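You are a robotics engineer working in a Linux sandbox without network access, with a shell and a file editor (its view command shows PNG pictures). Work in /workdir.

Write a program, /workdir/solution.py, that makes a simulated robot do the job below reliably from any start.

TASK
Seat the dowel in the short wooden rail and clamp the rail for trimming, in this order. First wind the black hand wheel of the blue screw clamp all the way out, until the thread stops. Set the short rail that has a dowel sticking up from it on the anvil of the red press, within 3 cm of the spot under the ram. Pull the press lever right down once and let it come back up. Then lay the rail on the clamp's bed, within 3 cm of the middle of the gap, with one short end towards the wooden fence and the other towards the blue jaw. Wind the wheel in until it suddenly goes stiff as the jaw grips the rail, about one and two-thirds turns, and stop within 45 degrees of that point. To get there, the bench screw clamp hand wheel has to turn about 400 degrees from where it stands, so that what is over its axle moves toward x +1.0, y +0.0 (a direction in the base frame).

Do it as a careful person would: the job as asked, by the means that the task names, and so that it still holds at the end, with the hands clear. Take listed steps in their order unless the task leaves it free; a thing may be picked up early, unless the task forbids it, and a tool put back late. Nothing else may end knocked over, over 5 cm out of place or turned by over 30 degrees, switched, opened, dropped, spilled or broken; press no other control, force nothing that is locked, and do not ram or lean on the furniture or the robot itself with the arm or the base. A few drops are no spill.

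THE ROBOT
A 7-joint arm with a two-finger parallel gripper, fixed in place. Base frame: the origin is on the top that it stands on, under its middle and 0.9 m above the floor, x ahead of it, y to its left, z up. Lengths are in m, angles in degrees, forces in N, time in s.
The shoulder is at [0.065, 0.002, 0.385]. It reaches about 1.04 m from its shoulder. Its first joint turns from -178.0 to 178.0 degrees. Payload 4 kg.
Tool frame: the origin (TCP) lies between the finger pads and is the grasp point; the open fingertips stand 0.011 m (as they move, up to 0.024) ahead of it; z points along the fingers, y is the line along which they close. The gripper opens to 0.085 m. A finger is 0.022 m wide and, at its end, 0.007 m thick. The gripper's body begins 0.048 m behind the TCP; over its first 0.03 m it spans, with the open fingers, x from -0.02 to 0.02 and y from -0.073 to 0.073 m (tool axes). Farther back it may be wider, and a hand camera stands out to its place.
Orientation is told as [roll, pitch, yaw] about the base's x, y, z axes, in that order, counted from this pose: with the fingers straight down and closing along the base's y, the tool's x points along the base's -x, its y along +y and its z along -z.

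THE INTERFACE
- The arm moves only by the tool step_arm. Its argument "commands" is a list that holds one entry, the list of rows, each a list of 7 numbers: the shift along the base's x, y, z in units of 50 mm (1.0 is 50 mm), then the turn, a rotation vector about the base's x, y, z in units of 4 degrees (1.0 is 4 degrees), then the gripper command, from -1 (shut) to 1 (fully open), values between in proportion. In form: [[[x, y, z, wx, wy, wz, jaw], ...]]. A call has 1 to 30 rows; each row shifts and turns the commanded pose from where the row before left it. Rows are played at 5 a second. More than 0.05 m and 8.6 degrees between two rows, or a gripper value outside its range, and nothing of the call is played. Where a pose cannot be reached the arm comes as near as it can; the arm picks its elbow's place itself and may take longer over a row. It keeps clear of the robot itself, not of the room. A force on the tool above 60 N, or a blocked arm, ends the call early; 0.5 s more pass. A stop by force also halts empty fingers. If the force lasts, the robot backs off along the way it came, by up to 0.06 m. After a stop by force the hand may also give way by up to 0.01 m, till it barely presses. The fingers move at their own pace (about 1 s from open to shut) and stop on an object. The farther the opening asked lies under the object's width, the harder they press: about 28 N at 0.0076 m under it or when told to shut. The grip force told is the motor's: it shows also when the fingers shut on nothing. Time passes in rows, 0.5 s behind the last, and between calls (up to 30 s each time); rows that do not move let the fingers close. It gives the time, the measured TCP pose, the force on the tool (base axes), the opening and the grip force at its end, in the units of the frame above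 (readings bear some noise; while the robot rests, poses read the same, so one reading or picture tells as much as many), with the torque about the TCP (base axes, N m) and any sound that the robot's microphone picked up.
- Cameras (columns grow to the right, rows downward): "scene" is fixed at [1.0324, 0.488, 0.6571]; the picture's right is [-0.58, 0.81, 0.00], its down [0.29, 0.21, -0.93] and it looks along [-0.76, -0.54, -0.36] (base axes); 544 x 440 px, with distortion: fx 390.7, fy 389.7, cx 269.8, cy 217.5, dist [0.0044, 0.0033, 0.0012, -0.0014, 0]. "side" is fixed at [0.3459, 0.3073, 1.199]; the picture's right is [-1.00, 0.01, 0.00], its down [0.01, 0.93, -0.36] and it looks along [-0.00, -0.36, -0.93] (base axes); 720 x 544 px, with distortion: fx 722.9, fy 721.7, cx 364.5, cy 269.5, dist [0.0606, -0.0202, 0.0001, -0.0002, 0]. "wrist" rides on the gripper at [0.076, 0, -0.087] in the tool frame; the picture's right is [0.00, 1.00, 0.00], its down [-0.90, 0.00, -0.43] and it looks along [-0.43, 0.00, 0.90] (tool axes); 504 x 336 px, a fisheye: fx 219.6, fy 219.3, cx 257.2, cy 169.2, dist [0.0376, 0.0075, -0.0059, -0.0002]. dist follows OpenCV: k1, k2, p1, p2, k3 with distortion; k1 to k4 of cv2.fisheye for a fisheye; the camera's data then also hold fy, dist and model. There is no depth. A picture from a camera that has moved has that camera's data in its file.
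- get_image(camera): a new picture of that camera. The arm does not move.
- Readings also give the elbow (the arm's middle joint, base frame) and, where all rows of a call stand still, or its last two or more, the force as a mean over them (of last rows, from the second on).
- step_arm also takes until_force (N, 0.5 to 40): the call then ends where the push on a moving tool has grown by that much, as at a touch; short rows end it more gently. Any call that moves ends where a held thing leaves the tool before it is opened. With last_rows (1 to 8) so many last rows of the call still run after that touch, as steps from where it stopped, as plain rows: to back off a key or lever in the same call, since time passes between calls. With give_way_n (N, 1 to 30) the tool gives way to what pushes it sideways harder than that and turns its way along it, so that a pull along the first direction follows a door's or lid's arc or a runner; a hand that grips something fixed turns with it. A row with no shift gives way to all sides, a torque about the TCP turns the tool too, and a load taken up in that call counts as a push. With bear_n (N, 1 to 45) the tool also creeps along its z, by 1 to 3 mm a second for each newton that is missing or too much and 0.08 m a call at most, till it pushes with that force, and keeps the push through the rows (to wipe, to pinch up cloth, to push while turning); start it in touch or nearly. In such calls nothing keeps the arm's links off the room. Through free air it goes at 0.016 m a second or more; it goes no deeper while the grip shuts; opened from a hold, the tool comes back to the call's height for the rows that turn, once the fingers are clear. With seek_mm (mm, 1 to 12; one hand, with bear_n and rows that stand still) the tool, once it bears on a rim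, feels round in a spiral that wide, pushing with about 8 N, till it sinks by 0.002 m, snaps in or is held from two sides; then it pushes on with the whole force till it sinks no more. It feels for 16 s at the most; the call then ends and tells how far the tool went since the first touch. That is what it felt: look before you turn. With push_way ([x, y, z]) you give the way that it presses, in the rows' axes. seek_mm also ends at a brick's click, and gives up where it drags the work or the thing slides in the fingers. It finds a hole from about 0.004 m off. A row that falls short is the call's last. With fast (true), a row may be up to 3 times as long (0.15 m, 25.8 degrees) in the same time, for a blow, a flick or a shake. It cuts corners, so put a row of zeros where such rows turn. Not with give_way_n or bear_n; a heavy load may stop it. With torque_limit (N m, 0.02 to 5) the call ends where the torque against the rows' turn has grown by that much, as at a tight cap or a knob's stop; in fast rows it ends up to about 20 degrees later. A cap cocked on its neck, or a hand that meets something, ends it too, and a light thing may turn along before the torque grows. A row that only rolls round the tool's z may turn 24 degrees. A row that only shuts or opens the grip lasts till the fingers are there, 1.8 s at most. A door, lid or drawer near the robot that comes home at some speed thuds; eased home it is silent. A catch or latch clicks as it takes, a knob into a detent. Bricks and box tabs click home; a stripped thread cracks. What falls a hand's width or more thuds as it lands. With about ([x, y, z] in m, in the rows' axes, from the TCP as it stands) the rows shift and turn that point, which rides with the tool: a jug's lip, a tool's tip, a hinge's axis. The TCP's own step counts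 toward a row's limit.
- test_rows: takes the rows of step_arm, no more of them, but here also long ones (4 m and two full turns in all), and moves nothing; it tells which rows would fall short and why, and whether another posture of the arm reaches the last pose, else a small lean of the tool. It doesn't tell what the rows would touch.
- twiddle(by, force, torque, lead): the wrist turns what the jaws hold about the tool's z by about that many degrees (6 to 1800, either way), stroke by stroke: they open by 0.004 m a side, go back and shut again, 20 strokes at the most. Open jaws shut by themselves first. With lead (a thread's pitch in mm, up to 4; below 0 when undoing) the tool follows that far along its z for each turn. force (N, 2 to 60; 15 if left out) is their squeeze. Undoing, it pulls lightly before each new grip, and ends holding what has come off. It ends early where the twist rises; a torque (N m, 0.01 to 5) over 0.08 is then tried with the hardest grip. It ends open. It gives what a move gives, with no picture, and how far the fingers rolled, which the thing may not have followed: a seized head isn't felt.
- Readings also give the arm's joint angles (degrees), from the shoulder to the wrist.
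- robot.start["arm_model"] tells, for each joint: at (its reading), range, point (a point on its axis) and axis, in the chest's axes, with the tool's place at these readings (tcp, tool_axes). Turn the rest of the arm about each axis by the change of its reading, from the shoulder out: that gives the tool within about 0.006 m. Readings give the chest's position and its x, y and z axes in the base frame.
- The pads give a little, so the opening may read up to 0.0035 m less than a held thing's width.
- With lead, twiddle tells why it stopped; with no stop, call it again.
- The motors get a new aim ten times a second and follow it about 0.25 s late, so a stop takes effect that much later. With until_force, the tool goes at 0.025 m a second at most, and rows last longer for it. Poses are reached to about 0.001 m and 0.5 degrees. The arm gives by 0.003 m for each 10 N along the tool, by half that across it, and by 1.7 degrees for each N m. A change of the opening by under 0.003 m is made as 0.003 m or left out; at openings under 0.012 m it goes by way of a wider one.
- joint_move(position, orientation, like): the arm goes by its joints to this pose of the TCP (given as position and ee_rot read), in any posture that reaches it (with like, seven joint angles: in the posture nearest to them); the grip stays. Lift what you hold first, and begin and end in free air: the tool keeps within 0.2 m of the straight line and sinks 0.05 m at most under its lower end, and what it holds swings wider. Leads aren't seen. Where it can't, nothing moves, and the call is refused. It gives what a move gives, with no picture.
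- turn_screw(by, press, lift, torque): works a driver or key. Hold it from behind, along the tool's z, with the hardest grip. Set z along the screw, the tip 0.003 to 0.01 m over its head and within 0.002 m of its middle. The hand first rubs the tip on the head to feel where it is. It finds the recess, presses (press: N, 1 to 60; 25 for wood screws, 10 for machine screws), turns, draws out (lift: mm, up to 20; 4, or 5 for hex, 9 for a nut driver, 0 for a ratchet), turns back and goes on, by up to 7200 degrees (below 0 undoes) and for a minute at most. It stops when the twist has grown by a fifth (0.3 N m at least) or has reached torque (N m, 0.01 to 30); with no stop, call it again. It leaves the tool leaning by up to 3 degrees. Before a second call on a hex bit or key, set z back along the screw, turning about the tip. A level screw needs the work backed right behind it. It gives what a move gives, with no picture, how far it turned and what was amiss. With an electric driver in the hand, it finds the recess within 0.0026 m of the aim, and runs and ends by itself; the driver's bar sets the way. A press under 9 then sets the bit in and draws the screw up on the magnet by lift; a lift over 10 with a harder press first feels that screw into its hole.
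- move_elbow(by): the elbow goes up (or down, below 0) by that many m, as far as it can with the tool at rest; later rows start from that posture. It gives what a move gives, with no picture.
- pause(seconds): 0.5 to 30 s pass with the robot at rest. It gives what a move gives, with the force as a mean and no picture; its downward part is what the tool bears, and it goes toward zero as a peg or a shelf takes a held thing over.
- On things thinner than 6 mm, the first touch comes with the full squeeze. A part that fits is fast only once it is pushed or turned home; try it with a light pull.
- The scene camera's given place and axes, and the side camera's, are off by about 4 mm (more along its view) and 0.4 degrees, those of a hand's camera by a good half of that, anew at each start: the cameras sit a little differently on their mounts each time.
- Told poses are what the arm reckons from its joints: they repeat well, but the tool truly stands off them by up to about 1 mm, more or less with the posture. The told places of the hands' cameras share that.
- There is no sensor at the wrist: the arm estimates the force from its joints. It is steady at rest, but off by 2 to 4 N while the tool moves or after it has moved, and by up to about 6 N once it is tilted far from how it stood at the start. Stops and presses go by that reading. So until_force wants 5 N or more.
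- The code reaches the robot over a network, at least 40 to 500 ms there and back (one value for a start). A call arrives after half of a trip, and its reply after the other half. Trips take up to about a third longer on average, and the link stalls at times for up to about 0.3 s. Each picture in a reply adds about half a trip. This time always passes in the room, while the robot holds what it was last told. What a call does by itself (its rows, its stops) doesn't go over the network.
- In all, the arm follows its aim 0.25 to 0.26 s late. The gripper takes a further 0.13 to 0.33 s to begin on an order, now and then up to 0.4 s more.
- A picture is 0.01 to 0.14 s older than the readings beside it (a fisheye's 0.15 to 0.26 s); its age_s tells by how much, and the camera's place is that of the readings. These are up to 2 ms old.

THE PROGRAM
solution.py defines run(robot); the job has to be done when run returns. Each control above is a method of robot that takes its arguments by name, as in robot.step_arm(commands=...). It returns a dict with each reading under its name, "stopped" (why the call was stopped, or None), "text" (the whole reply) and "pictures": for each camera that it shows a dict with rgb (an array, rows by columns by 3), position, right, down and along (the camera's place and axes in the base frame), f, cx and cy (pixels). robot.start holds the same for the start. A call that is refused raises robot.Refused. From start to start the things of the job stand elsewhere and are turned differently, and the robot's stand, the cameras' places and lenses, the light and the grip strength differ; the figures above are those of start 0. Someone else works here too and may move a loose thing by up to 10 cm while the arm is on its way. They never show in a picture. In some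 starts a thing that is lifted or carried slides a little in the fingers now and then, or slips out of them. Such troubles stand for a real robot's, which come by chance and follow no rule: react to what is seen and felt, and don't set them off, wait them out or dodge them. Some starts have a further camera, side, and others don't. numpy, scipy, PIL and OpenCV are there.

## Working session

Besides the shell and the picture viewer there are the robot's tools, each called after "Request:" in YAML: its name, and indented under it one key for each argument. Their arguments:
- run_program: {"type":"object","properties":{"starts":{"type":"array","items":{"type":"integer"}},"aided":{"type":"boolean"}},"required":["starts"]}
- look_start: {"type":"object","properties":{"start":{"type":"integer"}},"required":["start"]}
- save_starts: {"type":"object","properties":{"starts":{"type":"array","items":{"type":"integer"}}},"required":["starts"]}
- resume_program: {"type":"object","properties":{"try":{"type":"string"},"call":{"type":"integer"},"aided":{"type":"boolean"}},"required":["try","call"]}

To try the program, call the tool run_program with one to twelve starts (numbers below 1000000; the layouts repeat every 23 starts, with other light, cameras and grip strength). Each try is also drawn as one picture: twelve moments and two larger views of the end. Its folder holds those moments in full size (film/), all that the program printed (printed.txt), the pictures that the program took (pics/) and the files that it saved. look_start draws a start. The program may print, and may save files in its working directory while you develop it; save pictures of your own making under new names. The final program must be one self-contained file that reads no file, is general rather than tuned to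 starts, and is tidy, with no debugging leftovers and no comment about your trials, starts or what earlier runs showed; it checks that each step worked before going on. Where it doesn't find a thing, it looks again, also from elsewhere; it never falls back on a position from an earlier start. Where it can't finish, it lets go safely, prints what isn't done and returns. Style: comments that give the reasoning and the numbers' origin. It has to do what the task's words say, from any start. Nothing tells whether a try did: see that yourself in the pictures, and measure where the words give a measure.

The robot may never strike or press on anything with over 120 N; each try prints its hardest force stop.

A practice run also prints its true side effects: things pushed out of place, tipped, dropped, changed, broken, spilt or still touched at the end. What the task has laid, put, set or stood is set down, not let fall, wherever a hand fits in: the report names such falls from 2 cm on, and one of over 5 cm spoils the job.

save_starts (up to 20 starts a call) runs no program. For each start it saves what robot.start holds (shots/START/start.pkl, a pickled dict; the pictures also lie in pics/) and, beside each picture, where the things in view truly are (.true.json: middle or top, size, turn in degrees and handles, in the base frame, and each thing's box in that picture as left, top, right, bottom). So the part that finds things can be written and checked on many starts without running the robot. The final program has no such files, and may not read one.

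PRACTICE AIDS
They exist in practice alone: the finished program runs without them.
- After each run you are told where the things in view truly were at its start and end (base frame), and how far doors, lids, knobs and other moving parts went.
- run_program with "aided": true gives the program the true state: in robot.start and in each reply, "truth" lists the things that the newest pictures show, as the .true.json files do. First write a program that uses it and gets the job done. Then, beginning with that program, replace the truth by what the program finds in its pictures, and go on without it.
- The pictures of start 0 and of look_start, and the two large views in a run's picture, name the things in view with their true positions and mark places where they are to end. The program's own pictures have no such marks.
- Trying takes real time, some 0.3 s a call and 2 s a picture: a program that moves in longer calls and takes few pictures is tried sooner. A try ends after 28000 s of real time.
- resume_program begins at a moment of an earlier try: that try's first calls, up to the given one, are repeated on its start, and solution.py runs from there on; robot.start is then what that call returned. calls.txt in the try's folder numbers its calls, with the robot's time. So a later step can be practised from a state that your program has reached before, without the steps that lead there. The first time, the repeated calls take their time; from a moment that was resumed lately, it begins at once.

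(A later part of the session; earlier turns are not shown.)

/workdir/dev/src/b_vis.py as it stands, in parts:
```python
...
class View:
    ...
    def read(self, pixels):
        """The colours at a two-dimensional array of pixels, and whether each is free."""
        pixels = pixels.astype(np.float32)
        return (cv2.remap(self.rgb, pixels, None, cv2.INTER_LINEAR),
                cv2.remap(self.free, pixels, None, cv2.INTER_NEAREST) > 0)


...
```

```bash
cd /workdir/dev; cat > lg.py <<'E'
import sys,re
def short(l):
    l=l.rstrip().replace('np.float64','').replace('step_ follow<','').replace("'",'').replace(', ',',')
    l=re.sub(r"\(( hand wheel|l press ram)[^)]*\),?",'',l)
    l=re.sub(r" M \[[^]]*\]",'',l)
    return l.strip()
L=open(sys.argv[1]).read().split('\n')
skip=sys.argv[2] if len(sys.argv)>2 else 'wind|stroke'
for l in L:
    if not re.search(skip,l): print(short(l))
E
python3 lg.py ../runs/009_start0/printed.txt 'wind|stroke|survey<|<survey' | cut -c1-170 | sed -n 5,175p
```

```text
#16 pic wrist [(arted dowel,([0.474,-0.128,0.015],90.0)),(press lever,-0.0),(beech dowel,0.0)]
#18 joint swing_to<raise_elbow<travel 34.0 [0.3985,-0.0051,0.1997] [0.1,-4.8,179.8] F [0.2,0.2,0.6] 0.0853 0.0 [-1,26,0,119,0,40,1]
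#20 pic wrist [(arted dowel,([0.474,-0.128,0.015],90.0)),(press lever,-0.0),(beech dowel,0.0),]
#22 joint swing_to<raise_elbow<travel 39.6 [0.328,0.0554,0.1595] [-0.1,-20.0,-90.4] F [-1.6,0.2,-0.3] 0.0853 0.1 [30,30,-1,131,32,34,30]
#24 pic wrist [(arted dowel,([0.474,-0.128,0.015],90.0)),(press lever,-0.0),(beech dowel,0.0),]
== see_rail True ([0.4731,-0.1285,-0.0],(-0.3),(0.0))
== survey ([0.2984,-0.2202,0.0],(-0.0),(0.0)) ([0.5994,-0.1218,0.0],(0.2),(0.0)) 422 [0.0011 0.0015 0.0012]
#26 joint swing_to<raise_elbow<travel 47.2 [0.3525,0.1684,0.1276] [-33.0,-12.5,-81.7] F [-2.5,-0.6,0.3] 0.0853 0.1 [28,53,-2,92,0,70,66]
#28 pic wrist [(arted dowel,([0.474,-0.128,0.015],90.0)),(press lever,-0.0),(beech dowel,0.0),]
== read_wheel 402
#30 feel<move_in 52.5 [0.3011,0.1427,0.0458] [-33.1,-12.5,-81.7] F [-0.9,-0.6,0.4] 0.0853 0.1 [28,60,-2,103,0,53,65]
#63 pic wrist [(arted dowel,([0.474,-0.128,0.015],90.0)),(press lever,-0.0),(beech dowel,0.0),]
== read_wheel 4
The wheel went stiff 4 degrees from its outer stop.
#64 travel<find_rail 115.3 [0.472,-0.1085,0.1496] [0.1,-14.9,-90.3] F [-1.6,0.3,-0.3] 0.0853 0.0 [3,37,10,113,17,30,80]
#65 joint swing_to<raise_elbow<travel 116.7 [0.4732,-0.1084,0.1502] [0.1,-15.1,-90.3] F [-0.7,-0.3,0.1] 0.0853 0.0 [-4,37,0,112,29,33,69]
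#67 pic wrist [(arted dowel,([0.474,-0.128,0.015],90.0)),(press lever,-0.0),(beech dowel,0.0),]
== see_rail True ([0.4727,-0.1281,-0.0],(-0.1),(0.0))
#68 travel<pick 120.1 [0.4728,-0.0998,0.1315] [0.0,-15.1,-89.8] F [-1.0,-0.4,0.9] 0.0853 0.1 [-2,40,1,113,30,30,66]
#70 pic wrist [(arted dowel,([0.474,-0.128,0.015],90.0)),(press lever,-0.0),(beech dowel,0.0),]
== see_rail True ([0.4728,-0.1281,-0.0],(-0.1),(0.0))
#71 grip<pick 122.7 [0.4729,-0.0999,0.1318] [0.1,-15.0,-89.8] F [-1.0,-0.5,0.9] 0.0853 0.1 [-2,39,1,113,30,30,67]
#72 move_in<pick 123.9 [0.4731,-0.112,0.0835] [-0.1,-15.0,-89.8] F [-0.4,-0.6,0.0] 0.0853 0.1 [-2,46,4,113,33,23,64]
#73 feel<move_in 126.9 [0.4731,-0.1288,0.0255] [-0.1,-15.0,-89.8] F [-1.2,-0.8,0.6] 0.0853 0.0 [-1,54,8,112,35,15,62]
#74 grip<pick 129.0 [0.4731,-0.1285,0.0264] [-0.1,-15.1,-89.8] F [-1.7,0.0,0.4] 0.0601 27.4 [-1,54,8,112,35,15,62]
#75 carry<bring_rail 130.3 [0.4723,-0.1282,0.0666] [-0.1,-15.0,-89.9] F [-0.9,-1.0,-1.0] 0.0601 27.5 [-4,48,5,113,35,20,64]
#76 carry<bring_rail 132.7 [0.4882,0.0199,0.0657] [0.0,-15.1,-89.8] F [-0.9,-0.7,-2.6] 0.0601 28.2 [14,50,2,108,28,28,51]
#78 pic wrist [(arted dowel,([0.489,0.02,0.055],90.0)),(press lever,-0.0),(beech dowel,0.0),]
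#79 feel<carry 134.7 [0.4882,0.0198,0.0659] [0.0,-15.1,-89.8] F [-1.5,-0.6,-2.6] 0.0601 27.5 [14,50,2,108,28,28,51]
#80 lower<carry 138.5 [0.4887,0.0196,0.0263] [-0.1,-15.1,-89.8] F [-1.3,0.1,0.1] 0.0601 27.9 [16,55,4,107,30,24,49] stopped in row 15: the force on the tool changed by as
#81 grip<let_go 139.9 [0.4887,0.0196,0.0263] [-0.1,-15.1,-89.8] F [-1.6,0.0,0.7] 0.0853 0.0 [16,55,4,107,30,24,49]
#82 draw_back<let_go 141.7 [0.4884,0.0486,0.1324] [0.0,-15.1,-89.8] F [-1.2,-1.3,-0.1] 0.0853 0.2 [15,42,-2,106,26,39,52]
#83 grip<let_go 142.5 [0.4884,0.0485,0.1326] [0.0,-15.1,-89.8] F [-1.4,-0.8,0.4] 0.0853 0.0 [15,42,-2,106,26,39,52]
#84 travel<find_rail 143.3 [0.4881,0.0394,0.1494] [0.0,-15.1,-89.8] F [-1.4,-0.4,-0.1] 0.0853 0.0 [14,40,-3,106,25,41,54]
#86 pic wrist [(arted dowel,([0.489,0.02,0.015],90.0)),(press lever,-0.0),(beech dowel,0.0),]
== see_rail True ([0.4885,0.0201,-0.0],(0.1),(0.0))
#87 travel<pick 147.3 [0.4889,0.1101,0.1214] [0.1,-30.1,-90.1] F [-1.2,-0.5,-0.5] 0.0853 0.1 [34,51,4,95,28,54,38]
#89 pic wrist [(arted dowel,([0.489,0.02,0.015],90.0)),(press lever,-0.0),(beech dowel,0.0),]
== see_rail True ([0.4885,0.0201,-0.0],(0.0),(0.0))
#90 grip<pick 149.9 [0.4886,0.1106,0.1214] [0.1,-29.8,-90.2] F [-1.9,-1.5,0.5] 0.0853 0.2 [34,51,3,95,28,54,38]
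#91 move_in<pick 151.2 [0.4888,0.0853,0.0786] [0.1,-29.8,-90.2] F [-1.1,-0.2,0.7] 0.0853 0.2 [32,55,5,97,31,47,36]
#92 feel<move_in 154.2 [0.4884,0.0551,0.0271] [0.1,-29.8,-90.2] F [-1.4,0.8,0.6] 0.0853 0.0 [30,61,7,99,33,39,34]
#93 grip<pick 156.1 [0.4889,0.0556,0.0273] [0.1,-29.8,-90.1] F [-0.8,-0.5,0.9] 0.0601 27.5 [30,61,7,99,33,39,34]
#94 carry<bring_rail 157.5 [0.4884,0.0552,0.0665] [0.1,-29.7,-90.2] F [-1.8,-0.5,-0.9] 0.0601 27.3 [30,56,6,100,33,43,36]
#95 carry<bring_rail 159.4 [0.5993,0.013,0.0665] [0.0,-29.7,-90.2] F [-1.3,-0.1,-1.0] 0.0601 27.8 [19,62,4,80,32,52,50]
#97 pic wrist [(arted dowel,([0.6,-0.022,0.055],90.0)),(press lever,-0.0),(beech dowel,0.0),]
#98 feel<carry 165.2 [0.5995,-0.0871,0.0666] [0.1,-29.7,-90.2] F [-1.8,-0.3,-0.2] 0.0601 27.5 [11,60,7,85,35,44,55]
#99 lower<carry 167.2 [0.6002,-0.0868,0.0569] [0.0,-29.9,-90.1] F [-0.7,0.4,1.5] 0.0601 27.1 [11,61,7,85,35,44,55] stopped in row 5: the force on the tool changed by as m
#100 grip<let_go 168.4 [0.5994,-0.086,0.0572] [0.0,-29.9,-90.1] F [-1.4,0.1,0.6] 0.0853 0.1 [11,61,7,85,35,44,55]
#101 draw_back<let_go 170.2 [0.5991,-0.0315,0.1528] [0.1,-29.9,-90.1] F [-2.1,-0.1,-0.1] 0.0853 0.1 [15,52,4,83,32,56,57]
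#102 grip<let_go 170.9 [0.5987,-0.0318,0.1522] [0.0,-29.9,-90.1] F [-1.7,-0.7,0.1] 0.0853 0.0 [15,52,4,83,32,56,57]
#103 travel<find_rail 171.8 [0.6004,-0.0218,0.1401] [0.0,-30.0,-90.1] F [-1.9,-0.4,0.4] 0.0853 0.1 [16,54,4,83,32,56,56]
#105 pic wrist [(arted dowel,([0.6,-0.122,0.045],90.0)),(press lever,-0.0),(beech dowel,0.0),]
== see_rail True ([0.5992,-0.1228,0.03],(-0.0),(0.0))
The rail lies 1 mm from its place.
#106 travel<pull_lever 178.0 [0.6004,-0.022,0.5292] [0.1,-29.7,-90.1] F [-1.2,-0.1,-0.7] 0.0853 0.1 [14,36,2,40,29,108,86]
#107 travel<pull_lever 181.8 [0.5096,-0.1968,0.5293] [-9.4,29.8,175.6] F [0.9,0.1,0.8] 0.0853 0.1 [-29,8,12,83,-28,72,44]
#108 joint swing_to<raise_elbow<travel 183.1 [0.5098,-0.1963,0.5287] [-9.3,29.7,175.8] F [1.1,0.0,0.1] 0.0853 0.1 [-38,9,1,83,-26,71,42]
#110 pic wrist [(arted dowel,([0.6,-0.122,0.045],90.0)),(press lever,-0.0),]
#111 move_in<pull_lever 185.1 [0.5203,-0.1928,0.5117] [-9.6,29.5,175.5] F [1.0,-1.0,0.2] 0.0853 0.1 [-37,10,1,84,-26,68,42]
#112 feel<move_in 188.1 [0.5498,-0.1857,0.46] [-9.6,29.6,175.5] F [1.2,-1.0,1.3] 0.0853 0.2 [-34,14,0,89,-27,59,42]
#113 grip<pull_lever 189.9 [0.5507,-0.1806,0.4623] [-9.7,29.7,175.7] F [-0.3,4.8,3.9] 0.0316 27.7 [-34,13,0,89,-27,59,42]
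#114 pull_lever<run 191.4 [0.5505,-0.1468,0.4638] [1.9,30.2,-179.2] F [3.4,-2.7,2.3] 0.0316 27.7 [-24,8,-1,95,-13,49,29]
lever 10 2.780728199117216 2.2184826812130956 0.0316
#115 pull_lever<run 193.0 [0.5507,-0.1065,0.4598] [13.7,29.5,-173.4] F [3.1,-3.1,3.5] 0.0316 27.9 [-12,5,-4,100,9,43,7]
lever 20 3.7575640959332954 2.7961090266253326 0.0316
#116 pull_lever<run 194.6 [0.5509,-0.0676,0.4487] [25.0,28.2,-167.7] F [2.5,-3.4,4.3] 0.0316 27.7 [0,6,-6,104,33,44,-18]
lever 30 4.758304086725015 2.734413335242217 0.0316
#117 pull_lever<run 196.2 [0.551,-0.0298,0.4307] [35.9,25.8,-162.8] F [0.8,-1.2,4.9] 0.0316 27.8 [11,10,-8,107,52,52,-40]
lever 40 3.598521175177917 3.536718201408667 0.0316
#118 pic scene [(arted dowel,([0.6,-0.122,0.045],90.0)),(press lever,38.4),(beech dowel,0.0)]
#119 pull_lever<run 197.1 [0.5511,-0.0228,0.4266] [38.0,24.9,-162.1] F [-0.4,-0.9,6.2] 0.0316 27.9 [13,12,-9,107,54,54,-43]
lever 42 4.187445962468023 4.659654708552535 0.0316
#120 pull_lever<run 197.9 [0.5511,-0.016,0.4218] [40.1,24.5,-161.2] F [1.8,-0.7,7.2] 0.0316 27.7 [15,13,-9,108,57,56,-46]
lever 44 4.775845806271424 5.43428970890367 0.0316
#121 pull_lever<run 198.7 [0.551,-0.0097,0.4171] [42.1,23.8,-160.4] F [0.2,-0.4,6.4] 0.0316 28.1 [17,14,-9,108,59,58,-49]
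lever 46 4.230898097356045 4.818728526559953 0.0316
#122 pull_lever<run 199.4 [0.5511,-0.0031,0.4123] [44.0,23.2,-159.7] F [1.0,0.0,5.0] 0.0316 27.5 [19,16,-9,108,61,60,-51]
lever 48 3.196942075751843 3.8444216248187546 0.0316
#123 pull_lever<run 200.2 [0.551,0.0033,0.4066] [46.1,22.5,-158.9] F [0.2,1.8,4.9] 0.0316 28.0 [21,18,-9,108,63,62,-54]
lever 50 1.9162931777711847 4.855395418746285 0.0316
#124 pull_lever<run 201.1 [0.5509,0.0085,0.402] [48.0,21.9,-157.9] F [-0.7,-2.1,7.1] 0.0316 27.2 [23,19,-9,108,64,63,-56]
lever 52 6.421442769528955 3.6841759018589517 0.0316
#125 pull_lever<run 201.9 [0.5512,0.0098,0.4006] [49.6,21.4,-157.7] F [-0.6,-8.3,16.3] 0.0316 27.6 [24,20,-9,108,65,65,-57]
lever 54 17.460901259966946 5.445699605466288 0.0316
#126 pull_lever<run 202.7 [0.5511,0.0144,0.3958] [52.0,20.6,-156.9] F [0.1,-8.5,17.1] 0.0319 27.8 [26,22,-9,108,67,67,-59]
lever 56 18.368522991625674 5.22140250890462 0.0319
#127 pull_lever<run 203.5 [0.5513,0.0202,0.3897] [54.1,19.8,-156.1] F [1.6,-8.8,17.0] 0.0319 27.9 [28,24,-8,108,68,69,-61]
lever 58 18.66123898070444 4.279078186159429 0.0319
#128 pull_lever<run 204.3 [0.5513,0.0256,0.3837] [56.1,18.9,-155.8] F [0.1,-8.1,15.5] 0.0319 27.9 [29,26,-8,108,69,71,-62]
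lever 60 17.184453030425857 3.2496215874755086 0.0319
#129 pic scene [(arted dowel,([0.6,-0.122,0.045],90.0)),(press lever,56.3),(beech dowel,0.0032)]
#130 pull_lever<run 205.2 [0.5512,0.031,0.3776] [58.1,18.2,-155.0] F [0.0,-7.6,18.3] 0.0319 27.3 [31,28,-8,108,70,72,-64]
lever 62 19.247751133119824 4.708836039414016 0.0319
#131 pull_lever<run 206.0 [0.5511,0.036,0.371] [60.0,17.4,-154.3] F [-0.8,-6.2,18.7] 0.0319 28.1 [32,30,-8,107,71,74,-65]
lever 64 18.940053036079714 5.418834666103466 0.0319
#132 pull_lever<run 206.7 [0.5513,0.0409,0.3643] [62.0,16.5,-153.7] F [-0.3,-5.4,19.6] 0.0319 27.2 [34,32,-7,107,71,76,-67]
lever 66 19.45196463842326 5.909951951302797 0.0319
#133 pull_lever<run 207.5 [0.5513,0.0456,0.3577] [63.6,15.6,-153.4] F [0.3,-5.9,18.0] 0.0319 27.7 [35,34,-7,106,72,77,-68]
lever 68 18.518419111011386 3.986460285510115 0.0319
#134 pull_lever<run 208.3 [0.5513,0.0501,0.3501] [65.6,14.6,-152.9] F [-0.3,-3.9,16.8] 0.0319 27.2 [35,37,-8,106,72,79,-69]
lever 70 16.640374918277992 4.5319134489185995 0.0319
#135 pic scene [(arted dowel,([0.6,-0.122,0.045],90.0)),(press lever,66.5),(beech dowel,0.0089)]
#136 pull_lever<run 209.2 [0.5513,0.054,0.3434] [67.3,13.8,-152.5] F [-1.7,-4.8,20.3] 0.0319 28.0 [36,39,-7,106,73,81,-70]
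lever 72 20.32236121668588 4.6973917036196955 0.0319
#137 pull_lever<run 210.0 [0.5511,0.0578,0.3366] [69.1,12.8,-152.2] F [-0.8,-3.7,20.9] 0.0319 28.2 [37,41,-7,105,73,82,-70]
lever 74 20.569591516006035 5.231425947217764 0.0319
#138 pull_lever<run 210.8 [0.5511,0.0617,0.3285] [71.0,11.8,-151.4] F [1.3,-3.1,18.9] 0.0319 27.4 [39,43,-6,105,74,83,-71]
lever 76 18.66475765611728 4.298743831881782 0.0319
#139 pull_lever<run 211.6 [0.5512,0.0652,0.3208] [72.9,10.8,-151.1] F [-0.4,-2.6,19.1] 0.0319 27.6 [40,46,-6,104,74,84,-72]
lever 78 18.81514433277661 4.189492548753389 0.0319
#140 pic scene [(arted dowel,([0.6,-0.122,0.045],90.0)),(press lever,74.6),(beech dowel,0.0134)]
#141 pull_lever<run 212.5 [0.5513,0.0681,0.3133] [74.6,9.9,-150.9] F [-1.4,-1.3,20.7] 0.0319 28.2 [40,48,-5,103,74,86,-72]
lever 80 20.059521396234594 5.270761400980223 0.0319
#142 pic scene [(arted dowel,([0.6,-0.122,0.045],90.0)),(press lever,76.5),(beech dowel,0.0145)]
#143 pull_lever<run 213.3 [0.5514,0.0711,0.305] [76.5,8.9,-150.6] F [0.7,-1.7,20.0] 0.0319 28.1 [42,50,-4,102,74,87,-73]
lever 82 19.674027714472032 3.9789688256131446 0.0319
#144 pic scene [(arted dowel,([0.6,-0.122,0.045],90.0)),(press lever,78.7),(beech dowel,0.0157)]
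#145 pull_lever<run 214.3 [0.5514,0.0718,0.3019] [77.8,8.4,-150.4] F [-2.8,-1.9,28.8] 0.0319 27.5 [42,52,-4,102,74,88,-73]
lever 84 28.37415816064518 5.2833991622997925 0.0319
#146 pic scene [(arted dowel,([0.6,-0.122,0.045],90.0)),(press lever,79.4),(beech dowel,0.016)]
#147 pull_lever<run 215.2 [0.5515,0.0715,0.3008] [80.1,7.6,-150.5] F [-4.7,-6.0,42.2] 0.0319 27.8 [43,53,-3,101,74,89,-73]
lever 86 42.505457151929264 3.14617652476424 0.0319
#148 pic scene [(arted dowel,([0.6,-0.122,0.045],90.0)),(press lever,79.7),(beech dowel,0.016)]
#149 pull_lever<run 216.1 [0.5518,0.0712,0.3004] [82.7,6.7,-150.4] F [-0.6,-6.0,47.0] 0.0325 28.1 [43,55,-2,100,75,91,-74]
lever 88 47.31496868327071 2.50282269682541 0.0325
#150 pic scene [(arted dowel,([0.6,-0.122,0.045],90.0)),(press lever,79.8),(beech dowel,0.016)]
#151 pull_lever<run 217.0 [0.5517,0.0702,0.3006] [85.8,5.6,-150.7] F [5.2,-6.1,47.9] 0.0325 27.5 [44,58,-2,99,75,93,-73]
lever 90 48.281878341462736 0.8578518662406875 0.0325
#152 pic scene [(arted dowel,([0.6,-0.122,0.045],90.0)),(press lever,79.8),(beech dowel,0.016)]
#153 pull_lever<run 218.4 [0.5521,0.068,0.3045] [88.3,5.3,-151.0] F [-1.3,-3.2,8.7] 0.0332 28.1 [44,59,-1,99,76,95,-74] stopped in row 1: the arm was blocked (hand on som
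lever 92 8.998031926222215 -2.2207494463774 0.0332
#154 pic scene [(arted dowel,([0.6,-0.122,0.045],90.0)),(press lever,78.9),(beech dowel,0.016)]
#155 pull_lever<run 224.3 [0.5508,-0.1806,0.4618] [-9.2,30.1,176.4] F [3.5,2.6,10.3] 0.0316 27.8 [-35,13,-2,90,-26,58,42]
#156 grip<pull_lever 226.9 [0.5505,-0.1805,0.4623] [-9.1,30.0,176.4] F [0.7,-0.7,1.0] 0.0853 0.1 [-35,13,-2,90,-26,58,42]
#157 draw_back<pull_lever 228.3 [0.5096,-0.1941,0.5236] [-8.8,29.6,175.7] F [0.4,-0.4,0.2] 0.0853 0.0 [-38,8,0,84,-25,69,41]
#158 travel<find_rail 232.4 [0.5989,-0.0228,0.525] [-0.4,-29.9,-90.0] F [-0.8,-0.5,-0.3] 0.0853 0.0 [10,37,-10,40,36,110,82]
#159 joint swing_to<raise_elbow<travel 233.6 [0.5996,-0.0229,0.5233] [-0.1,-30.2,-90.1] F [-1.5,-0.2,-0.3] 0.0853 0.1 [14,36,0,41,31,108,84]
#160 travel<find_rail 237.6 [0.5996,-0.0232,0.1405] [-0.2,-30.2,-90.0] F [-1.7,-0.1,0.6] 0.0853 0.1 [14,54,1,82,35,57,54]
#162 pic wrist [(arted dowel,([0.6,-0.122,0.045],90.0)),(press lever,-0.0),(beech dowel,0.016)]
== see_rail True ([0.5995,-0.1227,0.03],(-0.0),(0.0))
#163 travel<pick 241.2 [0.5986,-0.0323,0.1522] [0.3,-29.8,-90.2] F [-1.8,0.6,0.3] 0.0853 0.2 [13,52,1,84,35,57,55]
#165 pic wrist [(arted dowel,([0.6,-0.122,0.045],90.0)),(press lever,-0.0),(beech dowel,0.016)]
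== see_rail True ([0.5993,-0.1234,0.03],(-0.0),(0.0))
#166 grip<pick 243.9 [0.5988,-0.0324,0.1521] [0.3,-29.9,-90.2] F [-1.8,0.6,0.1] 0.0853 0.1 [13,52,1,84,35,57,55]
#167 move_in<pick 245.1 [0.5989,-0.058,0.1076] [0.2,-29.9,-90.2] F [-0.5,0.1,-0.2] 0.0853 0.0 [11,56,2,85,37,51,53]
#168 feel<move_in 247.9 [0.6001,-0.0789,0.0744] [-0.2,-29.9,-90.2] F [-1.2,-0.2,1.9] 0.0853 0.3 [10,60,3,85,38,47,53] stopped in row 11: the force on the tool changed by 
#169 grip<pick 248.7 [0.5998,-0.0784,0.0744] [-0.1,-29.9,-90.1] F [-0.4,-1.0,2.7] 0.0853 0.4 [10,60,3,85,38,47,53]
#170 draw_back<pick 250.6 [0.6001,-0.023,0.1692] [0.2,-29.8,-90.2] F [-1.3,-0.4,0.5] 0.0853 0.1 [13,51,0,82,34,60,56]
#171 grip<pick 251.4 [0.5999,-0.0229,0.1691] [0.2,-29.8,-90.2] F [-1.3,-0.4,0.5] 0.0853 0.1 [14,51,0,82,34,60,55]
#172 travel<find_rail 252.2 [0.5997,-0.0235,0.1398] [0.0,-30.1,-90.1] F [-2.3,-0.5,0.5] 0.0853 0.2 [14,54,1,83,35,57,54]
#174 pic wrist [(arted dowel,([0.571,-0.12,0.045],90.0)),(press lever,-0.0),(beech dowel,0.016)]
== see_rail True ([0.5707,-0.1212,0.03],(0.3),(0.0))
#175 travel<pick 256.1 [0.5704,-0.031,0.1513] [0.0,-30.0,-89.6] F [-2.1,-0.1,0.2] 0.0853 0.1 [14,49,1,90,36,54,52]
#177 pic wrist [(arted dowel,([0.571,-0.12,0.045],90.0)),(press lever,-0.0),(beech dowel,0.016)]
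== see_rail True ([0.5705,-0.1206,0.03],(0.4),(0.0))
#178 grip<pick 258.9 [0.5705,-0.031,0.1511] [-0.1,-30.0,-89.6] F [-2.1,0.0,0.4] 0.0853 0.0 [14,50,1,90,36,54,52]
#179 move_in<pick 260.0 [0.5695,-0.0565,0.1066] [-0.2,-30.0,-89.6] F [-1.3,0.5,0.2] 0.0853 0.0 [12,54,3,91,38,48,50]
#180 feel<move_in 263.0 [0.5699,-0.0867,0.0557] [-0.1,-30.0,-89.6] F [-1.3,-0.3,0.1] 0.0853 0.1 [10,59,5,92,41,41,48]
#181 grip<pick 264.9 [0.5703,-0.0863,0.0559] [-0.1,-30.0,-89.6] F [-2.0,0.4,1.9] 0.0601 26.9 [10,59,5,92,41,41,48]
#182 carry<bring_rail 265.7 [0.57,-0.0863,0.0659] [-0.1,-29.9,-89.6] F [-0.7,-0.1,-1.7] 0.0601 27.0 [10,58,4,92,41,42,49]
#183 carry<bring_rail 268.3 [0.4868,0.0547,0.0662] [-0.1,-29.9,-89.6] F [-1.4,-0.4,-0.6] 0.0601 27.6 [28,56,2,100,37,44,33]
#185 pic wrist [(arted dowel,([0.488,0.02,0.055],90.0)),(press lever,-0.0),(beech dowel,0.016),]
#186 feel<carry 270.2 [0.4871,0.0545,0.0662] [0.0,-29.9,-89.6] F [-1.4,-0.5,-0.5] 0.0601 26.8 [28,56,2,100,37,44,33]
#187 lower<carry 274.2 [0.4875,0.0554,0.0262] [-0.1,-30.0,-89.6] F [-1.3,-0.3,0.1] 0.0601 27.6 [28,61,4,99,38,41,31] stopped in row 15: the force on the tool changed by a
#188 grip<let_go 275.6 [0.4875,0.0554,0.0261] [-0.1,-30.0,-89.6] F [-1.6,-0.5,-0.2] 0.0853 0.0 [28,61,4,99,38,41,31]
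#189 draw_back<let_go 277.5 [0.4872,0.1103,0.1215] [-0.1,-30.0,-89.6] F [-0.8,-1.1,1.0] 0.0853 0.1 [31,51,-1,95,32,56,35]
#190 grip<let_go 278.3 [0.4871,0.1106,0.1216] [-0.1,-30.0,-89.6] F [-0.7,-1.1,1.1] 0.0853 0.1 [31,51,-1,95,32,56,35]
#191 travel<find_rail 280.2 [0.4878,0.0402,0.1493] [0.2,-15.0,-90.3] F [-0.9,-0.8,0.8] 0.0853 0.1 [11,40,-7,106,29,42,50]
#193 pic wrist [(arted dowel,([0.488,0.021,0.015],90.0)),(press lever,-0.0),(beech dowel,0.016),]
== see_rail True ([0.4872,0.0209,-0.0],(0.2),(0.0))
```

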